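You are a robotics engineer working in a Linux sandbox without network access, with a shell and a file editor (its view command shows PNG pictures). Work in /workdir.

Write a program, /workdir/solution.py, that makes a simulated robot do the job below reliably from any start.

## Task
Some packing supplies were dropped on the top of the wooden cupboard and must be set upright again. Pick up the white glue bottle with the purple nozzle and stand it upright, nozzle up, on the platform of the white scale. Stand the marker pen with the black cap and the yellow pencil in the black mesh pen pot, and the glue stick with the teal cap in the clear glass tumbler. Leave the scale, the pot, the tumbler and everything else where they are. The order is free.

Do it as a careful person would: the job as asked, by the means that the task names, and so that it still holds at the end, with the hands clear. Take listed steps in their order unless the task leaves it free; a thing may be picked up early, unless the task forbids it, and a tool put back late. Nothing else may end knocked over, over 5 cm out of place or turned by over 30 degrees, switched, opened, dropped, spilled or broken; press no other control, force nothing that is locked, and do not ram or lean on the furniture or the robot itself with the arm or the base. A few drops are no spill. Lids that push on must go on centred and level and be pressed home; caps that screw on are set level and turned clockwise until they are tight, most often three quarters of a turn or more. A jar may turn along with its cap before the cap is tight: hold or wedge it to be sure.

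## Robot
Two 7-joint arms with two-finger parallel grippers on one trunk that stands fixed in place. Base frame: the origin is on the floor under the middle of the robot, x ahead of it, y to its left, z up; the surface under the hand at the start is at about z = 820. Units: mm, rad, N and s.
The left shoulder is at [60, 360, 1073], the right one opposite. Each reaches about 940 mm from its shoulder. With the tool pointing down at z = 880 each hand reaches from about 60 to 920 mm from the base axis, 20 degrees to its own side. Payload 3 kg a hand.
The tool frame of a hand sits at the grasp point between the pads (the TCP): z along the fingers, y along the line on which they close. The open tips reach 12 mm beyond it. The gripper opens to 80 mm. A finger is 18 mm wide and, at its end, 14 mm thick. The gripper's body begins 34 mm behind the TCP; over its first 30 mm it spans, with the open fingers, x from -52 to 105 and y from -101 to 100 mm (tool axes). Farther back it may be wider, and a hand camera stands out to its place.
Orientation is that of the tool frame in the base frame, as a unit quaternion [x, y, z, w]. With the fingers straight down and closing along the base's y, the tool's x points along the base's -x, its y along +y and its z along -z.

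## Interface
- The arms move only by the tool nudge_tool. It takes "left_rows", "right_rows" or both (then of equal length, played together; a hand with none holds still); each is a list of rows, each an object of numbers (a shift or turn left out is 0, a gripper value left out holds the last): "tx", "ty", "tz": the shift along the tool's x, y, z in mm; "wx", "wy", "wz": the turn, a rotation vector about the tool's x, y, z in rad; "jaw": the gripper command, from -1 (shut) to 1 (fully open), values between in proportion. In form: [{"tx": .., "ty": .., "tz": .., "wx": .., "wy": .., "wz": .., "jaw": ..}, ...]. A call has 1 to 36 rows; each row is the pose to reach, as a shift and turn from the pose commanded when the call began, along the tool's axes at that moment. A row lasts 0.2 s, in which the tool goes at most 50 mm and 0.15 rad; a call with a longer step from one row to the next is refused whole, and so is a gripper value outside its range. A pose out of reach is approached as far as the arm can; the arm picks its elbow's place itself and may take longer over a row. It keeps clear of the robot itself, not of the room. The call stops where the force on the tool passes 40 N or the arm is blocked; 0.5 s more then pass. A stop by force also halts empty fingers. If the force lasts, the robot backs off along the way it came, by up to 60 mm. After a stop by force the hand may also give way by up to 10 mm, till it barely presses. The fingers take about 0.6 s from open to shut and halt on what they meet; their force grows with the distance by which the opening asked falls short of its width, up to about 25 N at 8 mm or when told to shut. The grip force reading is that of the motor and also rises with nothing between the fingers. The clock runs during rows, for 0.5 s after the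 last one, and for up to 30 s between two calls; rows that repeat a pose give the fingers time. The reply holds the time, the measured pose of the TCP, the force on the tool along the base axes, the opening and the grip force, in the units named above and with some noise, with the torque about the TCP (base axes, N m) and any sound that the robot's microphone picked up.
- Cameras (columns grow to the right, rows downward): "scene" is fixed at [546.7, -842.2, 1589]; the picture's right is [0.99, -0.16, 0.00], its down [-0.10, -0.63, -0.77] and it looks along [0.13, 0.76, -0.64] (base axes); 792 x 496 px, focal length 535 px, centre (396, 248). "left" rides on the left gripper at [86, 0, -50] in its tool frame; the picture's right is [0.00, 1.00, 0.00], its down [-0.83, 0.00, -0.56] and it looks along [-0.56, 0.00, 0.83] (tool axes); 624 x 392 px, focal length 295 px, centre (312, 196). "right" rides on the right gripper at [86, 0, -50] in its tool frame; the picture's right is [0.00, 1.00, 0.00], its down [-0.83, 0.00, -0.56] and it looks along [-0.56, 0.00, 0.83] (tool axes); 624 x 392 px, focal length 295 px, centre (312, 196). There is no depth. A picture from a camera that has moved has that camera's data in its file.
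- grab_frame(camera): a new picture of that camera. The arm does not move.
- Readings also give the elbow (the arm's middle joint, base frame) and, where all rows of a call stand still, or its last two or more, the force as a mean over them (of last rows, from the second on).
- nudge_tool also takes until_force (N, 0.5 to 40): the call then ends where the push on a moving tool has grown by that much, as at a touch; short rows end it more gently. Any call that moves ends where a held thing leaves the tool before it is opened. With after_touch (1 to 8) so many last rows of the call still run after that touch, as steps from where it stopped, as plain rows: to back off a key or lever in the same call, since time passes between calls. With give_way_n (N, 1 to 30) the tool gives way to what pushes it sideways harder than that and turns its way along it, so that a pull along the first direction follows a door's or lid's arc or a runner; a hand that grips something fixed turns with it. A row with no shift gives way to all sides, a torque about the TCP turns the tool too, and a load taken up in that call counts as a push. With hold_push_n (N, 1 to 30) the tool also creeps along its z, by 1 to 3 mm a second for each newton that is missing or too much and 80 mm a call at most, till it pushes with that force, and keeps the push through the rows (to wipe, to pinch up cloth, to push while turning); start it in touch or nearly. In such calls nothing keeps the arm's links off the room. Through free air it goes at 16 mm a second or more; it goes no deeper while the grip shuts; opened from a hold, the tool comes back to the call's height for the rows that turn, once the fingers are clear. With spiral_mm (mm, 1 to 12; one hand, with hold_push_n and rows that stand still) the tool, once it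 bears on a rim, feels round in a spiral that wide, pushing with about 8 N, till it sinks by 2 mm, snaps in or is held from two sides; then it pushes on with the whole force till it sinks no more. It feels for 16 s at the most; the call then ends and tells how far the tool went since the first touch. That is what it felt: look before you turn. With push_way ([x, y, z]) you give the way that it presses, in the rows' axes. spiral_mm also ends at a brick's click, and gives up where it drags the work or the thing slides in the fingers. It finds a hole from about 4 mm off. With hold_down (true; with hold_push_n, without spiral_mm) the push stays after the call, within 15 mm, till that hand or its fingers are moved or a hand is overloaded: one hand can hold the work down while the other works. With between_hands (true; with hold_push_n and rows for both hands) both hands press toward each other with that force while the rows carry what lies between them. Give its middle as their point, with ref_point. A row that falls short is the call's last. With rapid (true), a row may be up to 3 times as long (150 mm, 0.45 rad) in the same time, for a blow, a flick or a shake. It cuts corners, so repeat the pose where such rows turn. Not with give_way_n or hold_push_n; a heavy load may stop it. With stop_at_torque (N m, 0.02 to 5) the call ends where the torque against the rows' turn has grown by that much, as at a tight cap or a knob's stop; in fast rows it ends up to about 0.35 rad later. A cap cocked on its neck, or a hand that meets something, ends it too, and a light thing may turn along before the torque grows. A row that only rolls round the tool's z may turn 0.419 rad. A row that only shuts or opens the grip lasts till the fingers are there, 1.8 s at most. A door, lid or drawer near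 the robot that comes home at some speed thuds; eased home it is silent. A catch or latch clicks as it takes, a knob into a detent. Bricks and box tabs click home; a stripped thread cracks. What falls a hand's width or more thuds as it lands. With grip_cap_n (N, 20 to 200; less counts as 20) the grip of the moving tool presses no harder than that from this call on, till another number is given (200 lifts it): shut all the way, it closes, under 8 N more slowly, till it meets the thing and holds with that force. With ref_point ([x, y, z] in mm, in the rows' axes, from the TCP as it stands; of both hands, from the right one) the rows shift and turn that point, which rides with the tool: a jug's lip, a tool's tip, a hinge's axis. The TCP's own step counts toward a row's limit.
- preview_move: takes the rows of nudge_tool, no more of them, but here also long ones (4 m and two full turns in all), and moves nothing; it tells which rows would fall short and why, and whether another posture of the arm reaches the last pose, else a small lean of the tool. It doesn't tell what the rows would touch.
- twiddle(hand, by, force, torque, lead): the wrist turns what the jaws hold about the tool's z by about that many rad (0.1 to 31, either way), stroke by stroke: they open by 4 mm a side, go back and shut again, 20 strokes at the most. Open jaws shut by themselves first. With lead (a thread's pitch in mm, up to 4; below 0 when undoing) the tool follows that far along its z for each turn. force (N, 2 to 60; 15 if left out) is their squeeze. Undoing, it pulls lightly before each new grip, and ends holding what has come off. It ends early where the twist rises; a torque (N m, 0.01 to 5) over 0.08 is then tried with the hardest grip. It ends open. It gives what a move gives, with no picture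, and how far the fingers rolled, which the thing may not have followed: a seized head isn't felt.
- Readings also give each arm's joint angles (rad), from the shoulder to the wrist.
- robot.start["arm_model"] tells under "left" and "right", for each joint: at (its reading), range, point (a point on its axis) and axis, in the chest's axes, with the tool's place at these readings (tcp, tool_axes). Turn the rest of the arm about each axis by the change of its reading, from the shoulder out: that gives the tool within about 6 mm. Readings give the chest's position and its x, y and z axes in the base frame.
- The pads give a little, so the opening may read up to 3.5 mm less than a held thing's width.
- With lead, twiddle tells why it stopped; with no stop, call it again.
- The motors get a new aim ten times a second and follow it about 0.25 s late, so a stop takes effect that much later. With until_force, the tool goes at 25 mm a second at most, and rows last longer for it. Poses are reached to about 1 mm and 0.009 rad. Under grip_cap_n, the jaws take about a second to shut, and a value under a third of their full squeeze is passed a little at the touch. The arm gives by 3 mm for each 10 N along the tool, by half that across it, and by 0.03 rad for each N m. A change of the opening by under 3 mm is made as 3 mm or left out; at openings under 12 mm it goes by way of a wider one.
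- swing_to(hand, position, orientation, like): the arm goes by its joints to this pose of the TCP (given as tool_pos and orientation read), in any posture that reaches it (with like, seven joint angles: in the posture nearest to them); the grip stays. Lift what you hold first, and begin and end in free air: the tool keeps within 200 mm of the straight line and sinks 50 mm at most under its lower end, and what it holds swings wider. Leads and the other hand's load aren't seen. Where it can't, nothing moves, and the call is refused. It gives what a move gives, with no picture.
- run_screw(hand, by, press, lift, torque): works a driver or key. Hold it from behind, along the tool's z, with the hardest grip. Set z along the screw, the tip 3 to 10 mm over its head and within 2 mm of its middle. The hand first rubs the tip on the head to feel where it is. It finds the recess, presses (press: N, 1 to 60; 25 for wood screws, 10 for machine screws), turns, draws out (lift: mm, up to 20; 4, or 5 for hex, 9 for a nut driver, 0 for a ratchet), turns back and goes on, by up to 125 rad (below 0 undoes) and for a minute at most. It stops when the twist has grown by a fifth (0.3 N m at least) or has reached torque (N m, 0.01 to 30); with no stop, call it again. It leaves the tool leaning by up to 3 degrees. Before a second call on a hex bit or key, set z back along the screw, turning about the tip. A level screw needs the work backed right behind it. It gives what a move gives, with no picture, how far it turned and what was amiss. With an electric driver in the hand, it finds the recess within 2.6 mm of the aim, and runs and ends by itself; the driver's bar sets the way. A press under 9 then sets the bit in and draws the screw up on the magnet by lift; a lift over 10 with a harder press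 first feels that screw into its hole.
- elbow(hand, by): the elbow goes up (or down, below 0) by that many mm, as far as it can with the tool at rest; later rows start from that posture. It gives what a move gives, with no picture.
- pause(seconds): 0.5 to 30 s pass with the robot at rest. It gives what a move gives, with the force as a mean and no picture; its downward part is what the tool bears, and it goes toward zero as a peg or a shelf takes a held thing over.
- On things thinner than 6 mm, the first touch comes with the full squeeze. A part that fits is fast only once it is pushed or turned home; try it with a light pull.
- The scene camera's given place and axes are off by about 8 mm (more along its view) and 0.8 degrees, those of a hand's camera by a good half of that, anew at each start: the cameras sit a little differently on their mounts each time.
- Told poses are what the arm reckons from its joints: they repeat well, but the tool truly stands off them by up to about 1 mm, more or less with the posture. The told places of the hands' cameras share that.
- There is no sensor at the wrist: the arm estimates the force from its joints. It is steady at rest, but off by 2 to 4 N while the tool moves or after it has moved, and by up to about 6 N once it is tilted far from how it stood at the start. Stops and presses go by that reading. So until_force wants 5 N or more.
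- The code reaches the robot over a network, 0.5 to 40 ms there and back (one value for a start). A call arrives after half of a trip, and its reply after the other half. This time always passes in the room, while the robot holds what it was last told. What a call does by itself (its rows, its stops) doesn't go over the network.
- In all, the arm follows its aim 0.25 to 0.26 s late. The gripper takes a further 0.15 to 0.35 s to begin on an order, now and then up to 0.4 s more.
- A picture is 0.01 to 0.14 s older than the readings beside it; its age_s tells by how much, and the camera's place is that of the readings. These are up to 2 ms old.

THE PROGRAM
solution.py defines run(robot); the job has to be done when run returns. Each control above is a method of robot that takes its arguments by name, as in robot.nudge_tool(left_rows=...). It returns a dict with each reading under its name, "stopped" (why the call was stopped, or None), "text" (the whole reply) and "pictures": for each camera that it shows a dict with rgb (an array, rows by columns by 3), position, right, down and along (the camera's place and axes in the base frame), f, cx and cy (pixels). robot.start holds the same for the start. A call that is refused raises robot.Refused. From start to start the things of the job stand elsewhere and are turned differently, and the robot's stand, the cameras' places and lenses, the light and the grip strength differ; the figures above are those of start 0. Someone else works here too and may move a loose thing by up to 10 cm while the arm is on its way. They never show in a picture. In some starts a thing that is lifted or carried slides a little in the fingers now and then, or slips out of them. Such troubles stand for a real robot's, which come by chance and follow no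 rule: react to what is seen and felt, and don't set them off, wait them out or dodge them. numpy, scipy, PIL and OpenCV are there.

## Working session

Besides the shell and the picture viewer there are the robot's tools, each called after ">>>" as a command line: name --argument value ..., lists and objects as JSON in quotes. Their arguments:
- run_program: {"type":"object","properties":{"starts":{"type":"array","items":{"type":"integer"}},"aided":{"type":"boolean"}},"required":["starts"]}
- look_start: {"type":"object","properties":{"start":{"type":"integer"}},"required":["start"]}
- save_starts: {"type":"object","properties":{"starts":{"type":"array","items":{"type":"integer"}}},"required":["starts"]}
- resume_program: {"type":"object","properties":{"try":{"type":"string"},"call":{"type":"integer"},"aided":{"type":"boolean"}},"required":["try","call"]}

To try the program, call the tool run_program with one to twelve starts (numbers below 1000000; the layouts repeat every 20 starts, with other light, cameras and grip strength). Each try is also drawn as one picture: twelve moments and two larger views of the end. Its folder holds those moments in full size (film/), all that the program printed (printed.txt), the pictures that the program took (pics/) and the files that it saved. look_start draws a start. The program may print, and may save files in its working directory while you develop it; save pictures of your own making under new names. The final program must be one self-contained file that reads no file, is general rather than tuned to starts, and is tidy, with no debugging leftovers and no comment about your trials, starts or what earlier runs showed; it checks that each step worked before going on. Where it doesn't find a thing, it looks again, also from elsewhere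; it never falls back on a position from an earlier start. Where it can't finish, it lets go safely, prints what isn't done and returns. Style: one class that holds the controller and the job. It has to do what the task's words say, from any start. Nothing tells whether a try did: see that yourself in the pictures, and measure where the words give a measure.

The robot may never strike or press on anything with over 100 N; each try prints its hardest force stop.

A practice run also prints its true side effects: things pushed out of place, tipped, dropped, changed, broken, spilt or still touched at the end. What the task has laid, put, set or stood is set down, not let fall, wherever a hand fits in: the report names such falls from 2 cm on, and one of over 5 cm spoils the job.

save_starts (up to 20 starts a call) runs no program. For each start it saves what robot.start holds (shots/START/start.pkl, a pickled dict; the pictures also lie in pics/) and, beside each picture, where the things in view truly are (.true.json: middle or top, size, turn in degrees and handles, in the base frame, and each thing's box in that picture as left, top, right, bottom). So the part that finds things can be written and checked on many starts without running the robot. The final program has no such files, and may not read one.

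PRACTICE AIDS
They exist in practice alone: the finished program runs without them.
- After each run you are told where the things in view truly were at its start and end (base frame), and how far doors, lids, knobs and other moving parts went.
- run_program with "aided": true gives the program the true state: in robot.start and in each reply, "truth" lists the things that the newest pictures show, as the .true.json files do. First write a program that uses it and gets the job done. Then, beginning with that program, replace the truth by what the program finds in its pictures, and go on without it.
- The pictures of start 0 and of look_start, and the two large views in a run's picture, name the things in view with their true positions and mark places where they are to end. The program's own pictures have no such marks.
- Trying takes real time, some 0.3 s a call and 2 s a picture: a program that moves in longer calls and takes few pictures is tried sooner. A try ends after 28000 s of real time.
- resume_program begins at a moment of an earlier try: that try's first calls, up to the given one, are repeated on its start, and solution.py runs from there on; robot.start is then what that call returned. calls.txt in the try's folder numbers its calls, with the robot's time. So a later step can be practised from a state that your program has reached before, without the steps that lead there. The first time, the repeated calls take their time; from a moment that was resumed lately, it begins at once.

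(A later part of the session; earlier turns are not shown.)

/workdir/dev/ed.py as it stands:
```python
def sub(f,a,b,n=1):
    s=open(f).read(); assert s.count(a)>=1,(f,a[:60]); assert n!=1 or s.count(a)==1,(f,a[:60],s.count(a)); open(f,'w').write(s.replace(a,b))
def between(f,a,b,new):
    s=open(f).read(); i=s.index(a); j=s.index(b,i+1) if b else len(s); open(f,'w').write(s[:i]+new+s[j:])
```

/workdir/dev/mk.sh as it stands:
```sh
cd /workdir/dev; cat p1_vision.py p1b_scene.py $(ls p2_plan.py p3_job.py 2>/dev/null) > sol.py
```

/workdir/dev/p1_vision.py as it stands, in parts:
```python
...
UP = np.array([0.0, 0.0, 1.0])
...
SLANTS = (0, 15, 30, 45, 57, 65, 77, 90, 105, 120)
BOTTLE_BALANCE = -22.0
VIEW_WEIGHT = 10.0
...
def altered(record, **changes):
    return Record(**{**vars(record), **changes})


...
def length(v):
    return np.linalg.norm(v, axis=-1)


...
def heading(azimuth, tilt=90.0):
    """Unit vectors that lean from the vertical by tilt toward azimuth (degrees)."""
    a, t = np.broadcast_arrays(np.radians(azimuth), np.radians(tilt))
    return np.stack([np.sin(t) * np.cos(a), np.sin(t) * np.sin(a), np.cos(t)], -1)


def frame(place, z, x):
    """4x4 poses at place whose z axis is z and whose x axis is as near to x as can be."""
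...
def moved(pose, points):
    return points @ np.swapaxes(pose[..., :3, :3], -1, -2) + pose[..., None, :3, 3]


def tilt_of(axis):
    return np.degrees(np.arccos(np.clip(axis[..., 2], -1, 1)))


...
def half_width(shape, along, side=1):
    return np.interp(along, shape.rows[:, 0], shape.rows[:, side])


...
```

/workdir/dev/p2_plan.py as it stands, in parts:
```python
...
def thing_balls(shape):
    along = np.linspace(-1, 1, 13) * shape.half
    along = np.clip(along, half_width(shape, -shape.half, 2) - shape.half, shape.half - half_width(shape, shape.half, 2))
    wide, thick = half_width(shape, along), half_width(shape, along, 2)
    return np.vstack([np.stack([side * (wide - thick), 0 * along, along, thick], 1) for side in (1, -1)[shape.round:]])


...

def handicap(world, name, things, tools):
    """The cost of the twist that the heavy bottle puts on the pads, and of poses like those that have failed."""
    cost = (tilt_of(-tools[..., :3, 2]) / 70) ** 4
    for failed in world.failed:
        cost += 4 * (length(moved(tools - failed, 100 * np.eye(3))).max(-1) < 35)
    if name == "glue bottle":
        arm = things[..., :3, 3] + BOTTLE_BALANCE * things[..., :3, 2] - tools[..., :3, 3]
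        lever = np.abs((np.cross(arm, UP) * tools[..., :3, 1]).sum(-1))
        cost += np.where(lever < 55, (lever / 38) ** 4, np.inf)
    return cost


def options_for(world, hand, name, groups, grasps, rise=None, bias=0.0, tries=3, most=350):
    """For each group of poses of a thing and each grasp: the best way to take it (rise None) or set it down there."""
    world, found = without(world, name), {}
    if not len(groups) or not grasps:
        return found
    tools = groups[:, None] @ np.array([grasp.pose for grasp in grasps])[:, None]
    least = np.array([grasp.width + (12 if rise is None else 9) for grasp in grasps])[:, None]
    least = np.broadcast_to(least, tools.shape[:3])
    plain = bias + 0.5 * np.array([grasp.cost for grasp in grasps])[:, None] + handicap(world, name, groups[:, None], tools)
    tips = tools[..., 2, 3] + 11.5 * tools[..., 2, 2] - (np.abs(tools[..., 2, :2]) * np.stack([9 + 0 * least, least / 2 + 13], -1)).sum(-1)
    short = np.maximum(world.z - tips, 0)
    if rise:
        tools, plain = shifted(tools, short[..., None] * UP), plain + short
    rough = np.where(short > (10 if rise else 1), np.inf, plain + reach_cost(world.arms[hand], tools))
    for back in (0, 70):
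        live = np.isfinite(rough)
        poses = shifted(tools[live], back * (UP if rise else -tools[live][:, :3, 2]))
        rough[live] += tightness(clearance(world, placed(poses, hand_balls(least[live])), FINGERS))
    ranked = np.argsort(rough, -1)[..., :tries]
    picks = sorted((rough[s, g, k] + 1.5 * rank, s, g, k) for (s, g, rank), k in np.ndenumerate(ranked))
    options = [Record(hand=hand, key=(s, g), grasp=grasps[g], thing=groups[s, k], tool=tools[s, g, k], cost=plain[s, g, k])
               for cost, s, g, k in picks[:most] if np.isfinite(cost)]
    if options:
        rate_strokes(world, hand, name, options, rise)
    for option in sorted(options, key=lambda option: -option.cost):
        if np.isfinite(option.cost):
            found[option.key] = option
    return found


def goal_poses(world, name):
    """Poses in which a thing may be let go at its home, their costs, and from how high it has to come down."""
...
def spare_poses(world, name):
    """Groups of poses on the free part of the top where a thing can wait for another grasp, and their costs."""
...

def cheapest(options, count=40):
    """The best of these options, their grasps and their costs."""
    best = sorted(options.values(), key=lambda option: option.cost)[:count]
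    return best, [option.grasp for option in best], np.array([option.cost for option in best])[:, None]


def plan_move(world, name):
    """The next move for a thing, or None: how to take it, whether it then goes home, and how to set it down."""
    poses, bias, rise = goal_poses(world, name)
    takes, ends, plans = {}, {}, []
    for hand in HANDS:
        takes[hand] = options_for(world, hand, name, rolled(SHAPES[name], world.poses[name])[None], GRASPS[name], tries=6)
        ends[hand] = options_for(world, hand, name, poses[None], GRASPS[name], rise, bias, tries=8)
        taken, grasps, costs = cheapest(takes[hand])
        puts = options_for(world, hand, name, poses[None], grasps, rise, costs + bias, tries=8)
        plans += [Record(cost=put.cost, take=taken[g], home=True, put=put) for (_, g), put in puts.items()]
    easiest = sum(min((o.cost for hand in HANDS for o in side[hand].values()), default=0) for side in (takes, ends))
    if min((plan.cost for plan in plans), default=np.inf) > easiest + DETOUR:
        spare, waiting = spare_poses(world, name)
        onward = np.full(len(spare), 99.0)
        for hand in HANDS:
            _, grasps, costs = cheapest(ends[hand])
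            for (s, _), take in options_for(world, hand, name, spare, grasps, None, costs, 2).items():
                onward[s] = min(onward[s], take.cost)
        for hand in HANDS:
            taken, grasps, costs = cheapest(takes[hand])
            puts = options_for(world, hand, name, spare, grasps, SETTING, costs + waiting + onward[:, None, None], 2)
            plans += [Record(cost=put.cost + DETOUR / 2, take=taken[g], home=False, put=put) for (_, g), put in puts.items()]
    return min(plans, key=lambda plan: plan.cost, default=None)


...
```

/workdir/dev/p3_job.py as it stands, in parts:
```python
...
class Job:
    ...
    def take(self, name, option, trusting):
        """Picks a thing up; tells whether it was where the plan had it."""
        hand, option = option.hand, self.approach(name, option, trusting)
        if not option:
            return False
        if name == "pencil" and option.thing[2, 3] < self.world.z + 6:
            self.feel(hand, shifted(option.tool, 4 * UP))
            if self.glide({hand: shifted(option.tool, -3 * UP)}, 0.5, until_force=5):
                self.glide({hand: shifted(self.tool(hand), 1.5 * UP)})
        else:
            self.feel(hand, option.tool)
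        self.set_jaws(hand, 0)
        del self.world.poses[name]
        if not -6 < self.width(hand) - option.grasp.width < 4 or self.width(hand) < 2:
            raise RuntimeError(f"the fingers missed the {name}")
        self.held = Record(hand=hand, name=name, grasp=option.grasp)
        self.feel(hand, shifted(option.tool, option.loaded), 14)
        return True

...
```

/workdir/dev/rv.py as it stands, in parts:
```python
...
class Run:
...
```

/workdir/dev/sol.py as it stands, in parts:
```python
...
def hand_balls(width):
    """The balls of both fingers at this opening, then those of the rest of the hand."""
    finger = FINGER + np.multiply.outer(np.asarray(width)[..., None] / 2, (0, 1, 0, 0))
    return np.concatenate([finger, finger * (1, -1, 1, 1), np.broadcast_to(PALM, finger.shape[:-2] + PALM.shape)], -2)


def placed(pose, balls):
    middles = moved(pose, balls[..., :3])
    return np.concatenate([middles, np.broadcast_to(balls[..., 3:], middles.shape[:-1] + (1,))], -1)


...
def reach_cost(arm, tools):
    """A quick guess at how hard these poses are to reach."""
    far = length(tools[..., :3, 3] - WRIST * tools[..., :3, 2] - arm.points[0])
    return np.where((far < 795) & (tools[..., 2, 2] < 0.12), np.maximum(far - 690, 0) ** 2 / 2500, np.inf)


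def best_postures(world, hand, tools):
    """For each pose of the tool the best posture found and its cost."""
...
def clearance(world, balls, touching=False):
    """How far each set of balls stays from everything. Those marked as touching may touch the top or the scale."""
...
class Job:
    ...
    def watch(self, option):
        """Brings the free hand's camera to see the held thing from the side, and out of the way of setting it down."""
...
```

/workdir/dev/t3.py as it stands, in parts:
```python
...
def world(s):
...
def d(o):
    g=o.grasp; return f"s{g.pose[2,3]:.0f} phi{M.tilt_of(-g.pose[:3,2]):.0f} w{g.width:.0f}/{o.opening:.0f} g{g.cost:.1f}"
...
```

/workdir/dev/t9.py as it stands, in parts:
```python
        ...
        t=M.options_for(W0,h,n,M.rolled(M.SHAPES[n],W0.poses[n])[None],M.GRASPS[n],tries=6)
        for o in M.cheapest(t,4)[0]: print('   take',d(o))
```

```bash
cd /workdir/dev; python - <<'E'
from ed import *
f='p2_plan.py'
between(f,'def handicap','def options_for','''def lever(things, tools):
    """How far the heavy bottle's weight acts from the line on which the fingers close."""
    arm = things[..., :3, 3] + BOTTLE_BALANCE * things[..., :3, 2] - tools[..., :3, 3]
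    return (np.cross(arm, UP) * tools[..., :3, 1]).sum(-1)


def lifted(name, option):
    """The grasp that a way of taking leads to: held far from its balance, the bottle swings down between the pads."""
    pull = lever(option.thing, option.tool)
    if name != "glue bottle" or abs(pull) < LONGEST_LEVER:
        return option.grasp
    swings = frame(np.zeros(3), heading(0, -np.sign(pull) * np.arange(0, 90, 3)), (1, 0, 0))
    things = option.tool @ swings @ np.linalg.inv(option.grasp.pose)
    thing = things[np.argmax(np.abs(lever(things, option.tool)) < 0.8 * LONGEST_LEVER)]
    return altered(option.grasp, pose=np.linalg.inv(thing) @ option.tool)


def handicap(world, name, things, tools, taking):
    """The cost of a slanting tool, of a pose like one that has failed, and of the bottle's twist on the pads."""
    cost = (tilt_of(-tools[..., :3, 2]) / 70) ** 4
    for failed in world.failed:
        cost += 4 * (length(moved(tools - failed, 100 * np.eye(3))).max(-1) < 35)
    if name == "glue bottle":
        share = np.abs(lever(things, tools)) / LONGEST_LEVER
        cost += np.where(share < 1, 4.5 * share ** 4, 25 if taking else np.inf)
    return cost


''')
sub(f,'handicap(world, name, groups[:, None], tools)','handicap(world, name, groups[:, None], tools, rise is None)')
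sub(f,'''def cheapest(options, count=40):
    """The best of these options, their grasps and their costs."""''','''def cheapest(name, options, count=40):
    """The best of these options, the grasps that they lead to and their costs."""''')
sub(f,'[option.grasp for option in best]','[lifted(name, option) for option in best]')
sub(f,'cheapest(takes[hand])','cheapest(name, takes[hand])',2)
sub(f,'cheapest(ends[hand])','cheapest(name, ends[hand])')
sub('p1_vision.py','BOTTLE_BALANCE = -22.0','BOTTLE_BALANCE, LONGEST_LEVER = -22.0, 55.0')
sub('p3_job.py','Record(hand=hand, name=name, grasp=option.grasp)','Record(hand=hand, name=name, grasp=lifted(name, option))')
sub('t9.py','M.cheapest(t,4)','M.cheapest(n,t,4)')
E
sh mk.sh; python t3.py 0 8 | grep bottle; cat > t6.py <<'E'
from rv import *
from debug import d
n='glue bottle'
R=Run('010_start10'); r=[r for r in R.recs if r[0]=='grip' and r[1]==88][0][2]; W=R.world([x for x in R.recs if x[0]=='plan' and x[1]==74][0]); W.poses.pop(n)
h=r['held']; P0=r['tool']@np.linalg.inv(h.grasp.pose)
g=M.lifted(n,M.Record(thing=P0,tool=r['tool'],grasp=h.grasp)); P=r['tool']@np.linalg.inv(g.pose); print(P[:3,3],M.tilt_of(P[:3,2]))
poses,bias,rise=M.goal_poses(W,n)
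for o in M.options_for(W,'right',n,poses[None],[g],rise,bias,tries=40).values(): print(d(o))
sp,b=M.spare_poses(W,n); print(len(M.options_for(W,'right',n,sp,[g],70,b)))
E
python t6.py
```

```text
 0 bottle | r s54 phi90 w28/54 g4.0 [t0 cam^ c30.9]->[t36 cam^ c36.1] 3s
 8 bottle | r s-70 phi90 w65/80 g5.2 [t10 cam^ c22.9]->[t10 cam^ c39.6] @[666 160] z0 | l s-30 phi77 w66/80 g0.2 [t13 camv c3.1]->[t77 cam^ c9.3] 9s
[ 602.8 -338.9  934.8] 36.003772416588646
0
```

```bash
cd /workdir/dev; cat >> t6.py <<'E'
T=poses@g.pose; print(g.pose, T[0], M.reach_cost(W.arms['right'],T).min(), M.lever(poses,T)[:3], M.clearance(W,M.placed(T,M.hand_balls(40.)),M.FINGERS).max(), W.poses.keys(), M.best_postures(W,'right',T)[1])
print(M.best_postures(W,'right',sp[:,0]@g.pose)[1])
E
python t6.py
```

```text
[ 602.8 -338.9  934.8] 36.003772416588646
0
[[-0.  -1.   0.   0. ]
 [-1.   0.  -0.2  4.2]
 [ 0.2 -0.  -1.  54. ]
 [ 0.   0.   0.   1. ]] [[ -0.   -1.    0.  714. ]
 [ -1.    0.   -0.2 303.7]
 [  0.2  -0.   -1.  980.2]
 [  0.    0.    0.    1. ]] inf [4.2 4.2 4.2] 166.19454956054688 dict_keys(['pen pot', 'tumbler', 'scale', 'glue stick', 'marker', 'pencil']) [inf inf inf inf inf inf inf inf inf inf inf inf inf inf inf inf inf inf inf inf inf inf inf inf inf inf inf inf inf inf inf inf inf inf inf inf]
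[inf inf inf inf inf inf inf inf inf inf inf inf inf inf inf inf inf inf inf inf inf inf inf inf 2.2 2.1 inf inf 3.1 6.8 2.  2.  1.7 inf inf inf inf inf inf inf inf]
```

```bash
cd /workdir/dev; python - <<'E'
from ed import *
f='p2_plan.py'
sub(f,'''    along = np.clip(along, half_width(shape, -shape.half, 2) - shape.half, shape.half - half_width(shape, shape.half, 2))
    wide, thick = half_width(shape, along), half_width(shape, along, 2)
''','''    wide, thick = half_width(shape, along), half_width(shape, along, 2)
    along = np.clip(along, thick - shape.half, shape.half - thick)
''')
E
sh mk.sh; python t6.py 2>&1 | head -3;  (python t3.py 0 1 2 3 4 5 6 7 8 9 > /tmp/a.txt 2>&1 & python t3.py 10 11 12 13 14 15 16 17 18 19 > /tmp/b.txt 2>&1; wait); cat /tmp/a.txt /tmp/b.txt | grep -E "bottle|NONE|Error|!" | cut -c1-200
```

```text
[ 602.8 -338.9  934.8] 36.003772416588646
16
[[-0.  -1.   0.   0. ]
 0 bottle | r s54 phi90 w28/54 g4.0 [t0 cam^ c30.9]->[t36 cam^ c36.1] 3s
 1 bottle | r s-10 phi90 w66/80 g0.8 [t0 cam^ c6.7]->[t90 cam^ c15.9] 8s
 2 bottle | r s-50 phi105 w65/80 g4.2 [t18 camv c12.3]->[t18 camv c25.9] @[666 100] z0 | l s-30 phi77 w66/80 g0.2 [t13 camv c3.1]->[t77 cam^ c9.4] 11s
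 3 bottle | r s-40 phi90 w65/80 g3.8 [t10 cam^ c6.5]->[t10 cam^ c20.1] @[748 -40] z0 | l s0 phi65 w66/80 g1.2 [t25 camv c4.1]->[t65 cam^ c7.8] 7s
 4 bottle | r s-50 phi105 w66/80 g1.2 [t15 cam^ c7.0]->[t15 cam^ c19.5] @[668 140] z0 | l s-20 phi77 w66/80 g0.2 [t13 camv c3.2]->[t77 cam^ c8.2] 11s
 5 bottle | r s-30 phi77 w65/80 g3.2 [t16 camv c9.8]->[t77 cam^ c19.3] 8s
 6 bottle | r s0 phi65 w66/80 g1.2 [t25 camv c12.3]->[t65 cam^ c16.8] 3s
 7 bottle | r s-40 phi105 w66/80 g0.8 [t15 cam^ c5.6]->[t15 cam^ c17.4] @[716 200] z0 | l s-10 phi90 w66/80 g0.8 [t0 cam^ c2.8]->[t90 cam^ c10.6] 7s
 8 bottle | r s-70 phi90 w65/80 g5.2 [t10 cam^ c22.9]->[t10 cam^ c39.6] @[666 160] z0 | l s-30 phi77 w66/80 g0.2 [t13 camv c3.1]->[t77 cam^ c9.3] 8s
 9 bottle | r s-20 phi105 w66/80 g0.2 [t15 cam^ c3.1]->[t15 cam^ c14.7] @[718 140] z0 | l s-30 phi77 w66/80 g0.2 [t13 camv c3.2]->[t77 cam^ c9.5] 9s
10 bottle | r s54 phi57 w28/54 g4.0 [t28 camv c5.8]->[t57 camv c11.5] 3s
11 bottle | r s0 phi45 w66/80 g1.2 [t1 cam^ c3.4]->[t45 cam^ c12.4] @[646 200] z1 | l s0 phi45 w66/80 g1.2 [t45 cam^ c2.3]->[t45 cam^ c4.6] 11s
12 bottle | r s54 phi45 w28/54 g4.0 [t17 camv c5.0]->[t45 camv c9.1] 4s
13 bottle | r s-20 phi105 w65/80 g3.2 [t18 cam^ c6.0]->[t18 cam^ c19.3] @[ 666 -280] z0 | r s-10 phi77 w66/80 g0.8 [t13 camv c2.6]->[t77 cam^ c8.3] 12s
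14 bottle | r s-30 phi105 w66/80 g0.2 [t15 cam^ c5.3]->[t15 cam^ c17.9] @[ 668 -200] z0 | r s-10 phi77 w66/80 g0.8 [t13 camv c2.6]->[t77 cam^ c8.5] 11s
15 bottle | r s-30 phi105 w65/80 g3.2 [t18 cam^ c6.0]->[t18 cam^ c19.6] @[ 686 -280] z0 | r s-10 phi77 w66/80 g0.8 [t13 camv c3.9]->[t77 cam^ c9.6] 8s
16  stick ! ! | l s33 phi57 w24/50 g1.0 [t57 cam^ c11.9]->[t57 cam^ c28.6] @[688 -60] z1 | r s33 phi0 w24/50 g1.0 [t0 cam^ c1.9]->[t0 cam^ c13.3] 12s
16 bottle | r s-50 phi90 w66/80 g2.2 [t0 cam^ c11.4]->[t0 cam^ c23.9] @[ 648 -340] z0 | r s-10 phi77 w66/80 g0.8 [t13 camv c2.4]->[t77 cam^ c7.6] 10s
17 bottle | r s-20 phi77 w66/80 g0.2 [t13 camv c4.3]->[t77 cam^ c10.8] 4s
18 bottle | r s-10 phi77 w66/80 g0.8 [t13 camv c3.1]->[t77 cam^ c9.0] 4s
19 bottle | r s-40 phi105 w66/80 g0.8 [t15 cam^ c5.6]->[t15 cam^ c107.2] @[ 766 -160] z0 | r s-30 phi77 w66/80 g0.2 [t13 camv c2.9]->[t77 cam^ c18.0] @[ 746 -120] z1 | l s0 phi45 w66/80 g1.2 [t45 cam^
```

```bash
cd /workdir/dev; python - <<'E'
from ed import *
f='p2_plan.py'
between(f,'    picks = sorted(','    if options:','''    rough = (np.take_along_axis(rough, ranked, -1) + 1.5 * np.arange(ranked.shape[-1])).reshape(len(groups), -1)
    rough += 2 * rough.argsort().argsort()
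    picks = [np.unravel_index(k, ranked.shape) for k in rough.argsort(None)[:most] if np.isfinite(rough.flat[k])]
    options = [Record(hand=hand, key=(s, g), grasp=grasps[g], thing=groups[s, k], tool=tools[s, g, k], cost=plain[s, g, k])
               for s, g, k in ((s, g, ranked[s, g, rank]) for s, g, rank in picks)]
''')
E
sh mk.sh; (python t3.py 0 1 2 3 4 5 6 7 8 9 > /tmp/a.txt 2>&1 & python t3.py 10 11 12 13 14 15 16 17 18 19 > /tmp/b.txt 2>&1; wait); cat /tmp/a.txt /tmp/b.txt | sed -E 's/ w[0-9]+\/[0-9]+ g[0-9.]+//g; s/ cam/ /g' | cut -c1-200
```

```text
 0  stick | l s22 phi30 [t30 v c6.2]->[t30 v c21.9] @[ 688 -180] z1 | r s33 phi0 [t0 ^ c1.7]->[t0 ^ c13.4] 7s
 0 bottle | r s54 phi90 [t0 ^ c30.9]->[t36 ^ c36.1] 3s
 0 marker | l s56 phi77 [t13 v c4.8]->[t13 v c17.3] @[ 668 -140] z0 | r s56 phi57 [t33 ^ c3.5]->[t49 v c9.9] 8s
 0 pencil | r s55 phi77 [t13 v c2.8]->[t69 ^ c17.4] 3s
 1  stick | l s22 phi15 [t15 v c1.6]->[t15 v c18.0] @[688 -60] z1 | r s33 phi15 [t15 v c2.2]->[t15 v c14.5] 10s
 1 bottle | r s-10 phi90 [t0 ^ c6.7]->[t90 ^ c15.9] 8s
 1 marker | l s46 phi77 [t13 ^ c2.9]->[t69 v c12.3] 6s
 1 pencil | r s55 phi77 [t13 v c2.8]->[t69 ^ c16.4] 5s
 2  stick | l s22 phi30 [t30 v c3.3]->[t30 v c19.0] @[686 -60] z1 | r s33 phi0 [t0 ^ c2.0]->[t0 ^ c13.6] 7s
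 2 bottle | r s-50 phi105 [t18 v c12.3]->[t18 v c25.9] @[666 100] z0 | l s-30 phi77 [t13 v c3.1]->[t77 ^ c9.4] 9s
 2 marker | l s-12 phi90 [t0 ^ c3.1]->[t0 ^ c15.8] @[666  60] z0 | r s56 phi57 [t33 ^ c3.9]->[t49 v c10.1] 11s
 2 pencil | r s72 phi77 [t13 v c3.7]->[t60 ^ c17.2] 3s
 3  stick | l s22 phi30 [t30 v c2.4]->[t30 v c20.9] @[788  40] z1 | r s40 phi45 [t45 v c4.1]->[t45 v c16.5] 4s
 3 bottle | r s-40 phi90 [t10 ^ c6.5]->[t10 ^ c20.1] @[748 -40] z0 | l s0 phi65 [t25 v c4.1]->[t65 ^ c7.8] 6s
 3 marker | l s8 phi77 [t13 v c3.0]->[t13 v c15.0] @[768 -40] z0 | r s56 phi65 [t25 ^ c3.1]->[t57 v c9.5] 9s
 3 pencil | r s38 phi57 [t33 ^ c4.1]->[t49 v c17.1] 2s
 4  stick | l s22 phi0 [t0 ^ c1.4]->[t0 ^ c16.5] @[668 -20] z1 | r s33 phi0 [t0 ^ c1.8]->[t0 ^ c13.4] 7s
 4 bottle | r s-50 phi105 [t15 ^ c7.0]->[t15 ^ c19.5] @[668 140] z0 | l s-20 phi77 [t13 v c3.2]->[t77 ^ c8.2] 9s
 4 marker | l s8 phi105 [t15 ^ c3.0]->[t15 ^ c16.6] @[668 100] z0 | r s56 phi65 [t25 ^ c3.5]->[t57 v c10.8] 5s
 4 pencil | r s55 phi77 [t13 v c3.1]->[t69 ^ c18.3] 2s
 5  stick | l s22 phi30 [t30 v c3.6]->[t30 v c23.9] @[778  80] z1 | r s40 phi45 [t45 v c4.5]->[t45 v c18.1] 5s
 5 bottle | r s-30 phi77 [t16 v c9.8]->[t77 ^ c19.3] 6s
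 5 marker | l s8 phi90 [t0 ^ c1.8]->[t0 ^ c14.9] @[718   0] z0 | r s56 phi65 [t25 ^ c3.6]->[t57 v c10.1] 7s
 5 pencil | r s55 phi77 [t13 v c2.8]->[t69 ^ c17.0] 3s
 6  stick | l s22 phi15 [t15 v c1.5]->[t15 v c20.2] @[686 -60] z1 | r s40 phi45 [t45 ^ c3.7]->[t45 ^ c16.8] 7s
 6 bottle | r s0 phi65 [t25 v c12.3]->[t65 ^ c16.8] 2s
 6 marker | l s32 phi90 [t0 ^ c5.2]->[t0 ^ c17.7] @[ 666 -140] z0 | r s56 phi57 [t33 ^ c3.5]->[t49 v c10.4] 8s
 6 pencil | r s55 phi77 [t13 v c2.8]->[t69 ^ c17.3] 3s
 7  stick | l s22 phi30 [t30 v c8.7]->[t30 v c27.5] @[736  40] z1 | r s40 phi30 [t30 v c3.4]->[t30 v c16.8] 6s
 7 bottle | r s-40 phi105 [t15 ^ c5.6]->[t15 ^ c17.4] @[716 200] z0 | l s-10 phi90 [t0 ^ c2.8]->[t90 ^ c10.6] 6s
 7 marker | l s56 phi65 [t25 ^ c3.0]->[t57 v c9.6] 4s
 7 pencil | r s55 phi77 [t13 v c3.0]->[t69 ^ c16.7] 5s
 8  stick | l s40 phi45 [t45 ^ c3.6]->[t45 ^ c16.2] 2s
 8 bottle | r s-70 phi90 [t10 ^ c22.9]->[t10 ^ c39.6] @[666 160] z0 | l s-30 phi77 [t13 v c3.1]->[t77 ^ c9.3] 9s
 8 marker | l s32 phi90 [t0 ^ c2.4]->[t0 ^ c14.9] @[ 666 -120] z0 | r s56 phi65 [t25 ^ c2.9]->[t57 v c9.8] 9s
 8 pencil | r s38 phi57 [t33 ^ c3.9]->[t49 v c17.1] 2s
 9  stick | l s40 phi45 [t45 ^ c8.2]->[t45 ^ c28.9] @[778 180] z1 | r s40 phi45 [t45 v c4.3]->[t45 v c17.0] 3s
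 9 bottle | r s-20 phi105 [t15 ^ c3.1]->[t15 ^ c14.7] @[718 140] z0 | l s-30 phi77 [t13 v c3.2]->[t77 ^ c9.5] 7s
 9 marker | l s56 phi65 [t25 ^ c4.2]->[t57 v c10.8] 3s
 9 pencil | r s55 phi77 [t13 v c3.0]->[t69 ^ c16.8] 3s
10 bottle | r s54 phi57 [t28 v c5.8]->[t57 v c11.5] 3s
10  stick | l s22 phi15 [t15 v c1.9]->[t15 v c17.4] @[688   0] z1 | r s33 phi0 [t0 ^ c2.3]->[t0 ^ c13.7] 9s
10 marker | l s-12 phi90 [t0 ^ c2.4]->[t0 ^ c15.5] @[668 160] z0 | l s56 phi57 [t33 ^ c3.6]->[t49 v c9.8] 16s
10 pencil | r s55 phi77 [t13 v c2.8]->[t69 ^ c16.6] 5s
11 bottle | r s0 phi45 [t1 ^ c3.4]->[t45 ^ c12.4] @[646 200] z1 | l s0 phi45 [t45 ^ c2.3]->[t45 ^ c4.6] 9s
11  stick | l s40 phi30 [t30 v c4.4]->[t30 v c16.0] 2s
11 marker | l s-12 phi90 [t0 ^ c2.5]->[t0 ^ c15.8] @[666 160] z0 | r s56 phi57 [t33 ^ c4.0]->[t49 v c10.9] 9s
11 pencil | r s55 phi77 [t13 v c2.9]->[t69 ^ c18.3] 2s
12 bottle | r s54 phi45 [t17 v c5.0]->[t45 v c9.1] 2s
12  stick | l s22 phi15 [t15 v c1.9]->[t15 v c17.4] @[690 -60] z1 | r s33 phi0 [t0 ^ c2.1]->[t0 ^ c13.6] 9s
12 marker | l s56 phi90 [t0 ^ c2.3]->[t0 ^ c14.5] @[ 670 -180] z0 | r s56 phi65 [t25 ^ c2.9]->[t57 v c9.7] 9s
12 pencil | r s55 phi77 [t13 v c2.8]->[t69 ^ c16.8] 2s
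13  stick | l s22 phi15 [t15 v c1.7]->[t15 v c17.0] @[ 666 -160] z1 | r s33 phi0 [t0 ^ c1.8]->[t0 ^ c13.5] 7s
13 bottle | r s-20 phi105 [t18 ^ c6.0]->[t18 ^ c19.1] @[ 666 -280] z0 | r s-10 phi77 [t13 v c2.6]->[t77 ^ c8.3] 8s
13 marker | r s56 phi45 [t45 ^ c11.7]->[t37 v c18.2] 4s
13 pencil | r s38 phi57 [t33 ^ c4.6]->[t49 v c18.4] 2s
14  stick | l s40 phi45 [t45 v c7.9]->[t45 v c26.2] @[ 708 -180] z1 | r s33 phi0 [t0 ^ c2.3]->[t0 ^ c13.9] 4s
14 bottle | r s-30 phi105 [t15 ^ c5.3]->[t15 ^ c17.1] @[ 648 -160] z0 | l s-20 phi77 [t13 v c2.9]->[t77 ^ c7.9] 8s
14 marker | l s56 phi65 [t25 ^ c3.0]->[t57 v c18.2] 5s
14 pencil | r s72 phi77 [t13 v c4.3]->[t69 ^ c17.2] 2s
15  stick | l s22 phi15 [t15 v c2.3]->[t15 v c18.5] @[646   0] z1 | r s33 phi0 [t0 ^ c1.8]->[t0 ^ c13.5] 6s
15 bottle | r s-30 phi105 [t18 ^ c6.0]->[t18 ^ c19.6] @[ 686 -280] z0 | r s-10 phi77 [t13 v c3.9]->[t77 ^ c9.6] 7s
15 marker | l s32 phi90 [t0 ^ c2.0]->[t0 ^ c16.1] @[666  20] z0 | r s56 phi65 [t25 ^ c3.6]->[t57 v c11.4] 5s
15 pencil | r s55 phi77 [t13 v c2.8]->[t69 ^ c18.3] 1s
16  stick ! ! | l s33 phi57 [t57 ^ c11.9]->[t57 ^ c28.6] @[688 -60] z1 | r s33 phi0 [t0 ^ c1.9]->[t0 ^ c13.3] 11s
16 bottle | r s-50 phi90 [t0 ^ c11.4]->[t0 ^ c23.9] @[ 648 -340] z0 | r s-10 phi77 [t13 v c2.4]->[t77 ^ c7.6] 10s
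16 marker | l s-12 phi90 [t0 ^ c2.0]->[t0 ^ c15.9] @[688 280] z0 | r s56 phi57 [t33 ^ c4.7]->[t49 v c10.8] 9s
16 pencil | r s55 phi77 [t13 v c2.7]->[t69 ^ c17.0] 3s
17  stick | l s22 phi30 [t30 v c4.7]->[t30 v c24.2] @[728 140] z1 | r s40 phi45 [t45 v c4.5]->[t45 v c17.1] 6s
17 bottle | r s-20 phi77 [t13 v c4.3]->[t77 ^ c10.8] 2s
17 marker | l s56 phi57 [t33 ^ c3.7]->[t49 v c9.9] 5s
17 pencil | r s38 phi77 [t13 v c2.5]->[t69 ^ c15.9] 4s
18  stick | l s22 phi15 [t15 v c1.7]->[t15 v c18.9] @[726 140] z1 | r s40 phi30 [t30 v c3.4]->[t30 v c15.7] 6s
18 bottle | r s-10 phi77 [t13 v c3.1]->[t77 ^ c9.0] 4s
18 marker | l s32 phi90 [t0 ^ c2.5]->[t0 ^ c14.2] @[ 666 -140] z0 | r s56 phi57 [t33 ^ c3.5]->[t49 v c9.5] 6s
18 pencil | r s38 phi57 [t33 ^ c3.8]->[t49 v c17.4] 2s
19  stick | l s22 phi0 [t0 ^ c1.1]->[t0 ^ c17.0] @[766 140] z1 | r s40 phi30 [t30 v c3.4]->[t30 v c14.5] 5s
19 bottle | r s-40 phi105 [t15 ^ c5.6]->[t15 ^ c19.0] @[ 746 -120] z0 | l s-10 phi65 [t25 v c4.5]->[t65 ^ c8.5] 8s
19 marker | l s8 phi90 [t0 ^ c2.4]->[t0 ^ c16.3] @[766 100] z0 | r s56 phi57 [t33 ^ c4.4]->[t49 v c10.9] 5s
19 pencil | r s55 phi77 [t13 v c2.9]->[t69 ^ c17.7] 1s
```

```bash
cd /workdir
cat solution.py
```

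```text
import sys; sys.path.insert(0,'/workdir/dev')
from debug import run
```

>>> run_program --starts '[0,8,11,5]' --aided true

```text
start 0: the program ran to its end; ended at 542 s after 299 calls; force stops 0; side effects: none; picture: runs/011_start0/film.png
truly, at the start (base frame, mm): craft glue bottle middle [706.0, -343.0, 841.0], turned 11.0 degrees; kitchen scale pan top [714.0, 250.0, 838.0], turned -90.0 degrees; glue stick middle [795.0, 545.0, 868.0], turned 78.0 degrees; tumbler middle [779.0, -358.0, 866.0], turned -104.0 degrees; pencil middle [717.0, -10.0, 824.0], turned 0.0 degrees; pen pot middle [852.0, -245.0, 869.0], turned 160.0 degrees; marker pen middle [780.0, 466.0, 829.0], turned 178.0 degrees; kitchen scale tare button middle [610.0, 195.0, 839.0], slid to -0.0 (shut 0.0, open 2.0); kitchen scale middle [696.0, 250.0, 829.0], turned -90.0 degrees; dispatch card middle [626.0, -140.0, 821.0], turned -85.0 degrees; dispatch card middle [616.0, 20.0, 821.0], turned -90.0 degrees; rubber stamp middle [776.0, 50.0, 859.0], turned -90.0 degrees; ink pad middle [826.0, -70.0, 828.0], turned -90.0 degrees; sponge middle [920.0, 220.0, 836.0]; tape dispenser middle [906.0, 430.0, 856.0], turned -90.0 degrees
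truly, at the end (base frame, mm): craft glue bottle middle [714.0, 251.0, 925.0], turned -40.0 degrees; kitchen scale pan top [714.0, 250.0, 838.0], turned -90.0 degrees; glue stick middle [778.0, -358.0, 880.0], turned -137.0 degrees; tumbler middle [779.0, -358.0, 866.0], turned -104.0 degrees; pencil middle [863.0, -232.0, 895.0], turned -158.0 degrees; pen pot middle [852.0, -245.0, 869.0], turned 160.0 degrees; marker pen middle [869.0, -246.0, 890.0], turned 8.0 degrees; ball of twine middle [719.0, -524.0, 855.0], turned 0.0 degrees; desk fan vanes middle [801.0, 720.0, 1085.0], turned to 0.0 degrees (shut 0.0, open 180.0); lid middle [876.0, -510.0, 1030.0], turned 0.0 degrees; kitchen scale tare button middle [610.0, 195.0, 839.0], slid to -0.0 (shut 0.0, open 2.0)
truly, parts that move: kitchen scale tare button slides from 0 (shut) to 2 (open) mm: -0 at the start, -0 to -0 on the way, -0 at the end; desk fan vanes turns from 0 (shut) to 180 (open) degrees: 0 at the start, 0 to 0 on the way, 0 at the end; desk fan speed dial turns from 0 (shut) to 120 (open) degrees: 0 at the start, 0 to 0 on the way, 0 at the end; top packing cupboard drawer slides from 0 (shut) to 348 (open) mm: 0 at the start, 0 to 0 on the way, 0 at the end; right packing cupboard door turns from 0 (shut) to 108 (open) degrees: 0 at the start, 0 to 0 on the way, 0 at the end

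start 8: the program ran to its end; ended at 489 s after 264 calls; force stops 0; side effects: none; picture: runs/011_start8/film.png
truly, at the start (base frame, mm): craft glue bottle middle [746.0, -308.0, 841.0], turned -25.0 degrees; kitchen scale pan top [714.0, 300.0, 838.0], turned -90.0 degrees; glue stick middle [773.0, 466.0, 868.0], turned -89.0 degrees; tumbler middle [678.0, -276.0, 866.0], turned -40.0 degrees; pencil middle [717.0, 40.0, 824.0], turned 0.0 degrees; pen pot middle [840.0, -228.0, 869.0], turned 123.0 degrees; marker pen middle [624.0, 460.0, 829.0], turned 7.0 degrees; kitchen scale tare button middle [610.0, 245.0, 839.0], slid to -0.0 (shut 0.0, open 2.0); kitchen scale middle [696.0, 300.0, 829.0], turned -90.0 degrees; rubber stamp middle [776.0, 100.0, 859.0], turned -90.0 degrees; dispatch card middle [616.0, 70.0, 821.0], turned -90.0 degrees; sponge middle [920.0, 270.0, 836.0]; dispatch card middle [626.0, -90.0, 821.0], turned -85.0 degrees; tape dispenser middle [906.0, 480.0, 856.0], turned -90.0 degrees
truly, at the end (base frame, mm): craft glue bottle middle [713.0, 298.0, 925.0], turned -26.0 degrees; kitchen scale pan top [714.0, 300.0, 838.0], turned -90.0 degrees; glue stick middle [677.0, -275.0, 880.0], turned -177.0 degrees; tumbler middle [678.0, -276.0, 866.0], turned -41.0 degrees; pencil middle [840.0, -209.0, 896.0], turned -125.0 degrees; pen pot middle [840.0, -227.0, 869.0], turned 123.0 degrees; marker pen middle [845.0, -224.0, 885.0], turned 56.0 degrees; ball of twine middle [719.0, -474.0, 855.0], turned 0.0 degrees; lid middle [876.0, -460.0, 1030.0], turned 0.0 degrees; kitchen scale tare button middle [610.0, 245.0, 839.0], slid to -0.0 (shut 0.0, open 2.0); kitchen scale middle [696.0, 300.0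, 829.0], turned -90.0 degrees
truly, parts that move: kitchen scale tare button slides from 0 (shut) to 2 (open) mm: -0 at the start, -0 to -0 on the way, -0 at the end; desk fan vanes turns from 0 (shut) to 180 (open) degrees: 0 at the start, 0 to 0 on the way, 0 at the end; desk fan speed dial turns from 0 (shut) to 120 (open) degrees: 0 at the start, 0 to 0 on the way, 0 at the end; right packing cupboard door turns from 0 (shut) to 108 (open) degrees: 0 at the start, 0 to 0 on the way, 0 at the end; top packing cupboard drawer slides from 0 (shut) to 348 (open) mm: 0 at the start, 0 to 0 on the way, 0 at the end
Trouble with the marker: the marker slipped out of the fingers.

start 11: the program ran to its end; ended at 770 s after 442 calls; force stops 0; side effects: none; picture: runs/011_start11/film.png
truly, at the start (base frame, mm): craft glue bottle middle [720.0, -292.0, 895.0], turned 5.0 degrees; kitchen scale pan top [714.0, 350.0, 838.0], turned -90.0 degrees; glue stick middle [793.0, 493.0, 868.0], turned -103.0 degrees; tumbler middle [714.0, -218.0, 866.0], turned 130.0 degrees; pencil middle [717.0, 90.0, 824.0], turned 0.0 degrees; pen pot middle [838.0, -226.0, 869.0], turned -107.0 degrees; marker pen middle [549.0, 442.0, 829.0], turned -90.0 degrees; kitchen scale tare button middle [610.0, 295.0, 839.0], slid to -0.0 (shut 0.0, open 2.0); dispatch card middle [626.0, -40.0, 821.0], turned -85.0 degrees; kitchen scale middle [696.0, 350.0, 829.0], turned -90.0 degrees; dispatch card middle [616.0, 120.0, 821.0], turned -90.0 degrees; lid middle [876.0, -410.0, 1030.0], turned 0.0 degrees; ball of twine middle [719.0, -424.0, 855.0], turned 0.0 degrees; ink pad middle [826.0, 30.0, 828.0], turned -90.0 degrees; rubber stamp middle [776.0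, 150.0, 859.0], turned -90.0 degrees; water bottle middle [876.0, -410.0, 926.0], turned 0.0 degrees
truly, at the end (base frame, mm): craft glue bottle middle [713.0, 351.0, 925.0], turned -11.0 degrees; kitchen scale pan top [714.0, 350.0, 838.0], turned -90.0 degrees; glue stick middle [714.0, -218.0, 880.0], turned -132.0 degrees; tumbler middle [714.0, -218.0, 866.0], turned 130.0 degrees; pencil middle [840.0, -208.0, 896.0], turned -130.0 degrees; pen pot middle [838.0, -226.0, 869.0], turned -107.0 degrees; marker pen middle [847.0, -226.0, 886.0], turned 58.0 degrees; kitchen scale tare button middle [610.0, 295.0, 839.0], slid to -0.0 (shut 0.0, open 2.0); ball of twine middle [719.0, -424.0, 855.0], turned 0.0 degrees; kitchen scale middle [696.0, 350.0, 829.0], turned -90.0 degrees; lid middle [876.0, -410.0, 1030.0], turned 0.0 degrees
truly, parts that move: kitchen scale tare button slides from 0 (shut) to 2 (open) mm: -0 at the start, -0 to -0 on the way, -0 at the end; desk fan vanes turns from 0 (shut) to 180 (open) degrees: 0 at the start, 0 to 0 on the way, 0 at the end; desk fan speed dial turns from 0 (shut) to 120 (open) degrees: 0 at the start, 0 to 0 on the way, 0 at the end; top packing cupboard drawer slides from 0 (shut) to 348 (open) mm: 0 at the start, 0 to 0 on the way, 0 at the end

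start 5: the program ran to its end; ended at 523 s after 277 calls; force stops 0; side effects: none; picture: runs/011_start5/film.png
truly, at the start (base frame, mm): craft glue bottle middle [770.0, -398.0, 841.0], turned -4.0 degrees; kitchen scale pan top [764.0, 200.0, 838.0], turned -90.0 degrees; glue stick middle [926.0, 257.0, 868.0], turned -37.0 degrees; tumbler middle [950.0, -390.0, 866.0], turned 65.0 degrees; pencil middle [767.0, -60.0, 824.0], turned 0.0 degrees; pen pot middle [836.0, -346.0, 869.0], turned -118.0 degrees; marker pen middle [641.0, 553.0, 829.0], turned -145.0 degrees; dispatch card middle [676.0, -190.0, 821.0], turned -85.0 degrees; kitchen scale tare button middle [660.0, 145.0, 839.0], slid to -0.0 (shut 0.0, open 2.0); dispatch card middle [666.0, -30.0, 821.0], turned -90.0 degrees; kitchen scale middle [746.0, 200.0, 829.0], turned -90.0 degrees
truly, at the end (base frame, mm): craft glue bottle middle [762.0, 203.0, 925.0], turned -14.0 degrees; kitchen scale pan top [764.0, 200.0, 838.0], turned -90.0 degrees; glue stick middle [949.0, -388.0, 880.0], turned -50.0 degrees; tumbler middle [950.0, -390.0, 866.0], turned 65.0 degrees; pencil middle [849.0, -344.0, 895.0], turned 108.0 degrees; pen pot middle [838.0, -331.0, 869.0], turned -119.0 degrees; marker pen middle [838.0, -323.0, 885.0], turned 47.0 degrees; desk fan vanes middle [851.0, 670.0, 1085.0], turned to 0.0 degrees (shut 0.0, open 180.0); ball of twine middle [769.0, -574.0, 855.0], turned 0.0 degrees
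truly, parts that move: kitchen scale tare button slides from 0 (shut) to 2 (open) mm: -0 at the start, -0 to -0 on the way, -0 at the end; desk fan vanes turns from 0 (shut) to 180 (open) degrees: 0 at the start, 0 to 0 on the way, 0 at the end; desk fan speed dial turns from 0 (shut) to 120 (open) degrees: 0 at the start, 0 to 0 on the way, 0 at the end; left packing cupboard door turns from 0 (shut) to 108 (open) degrees: 0 at the start, 0 to 0 on the way, 0 at the end
```

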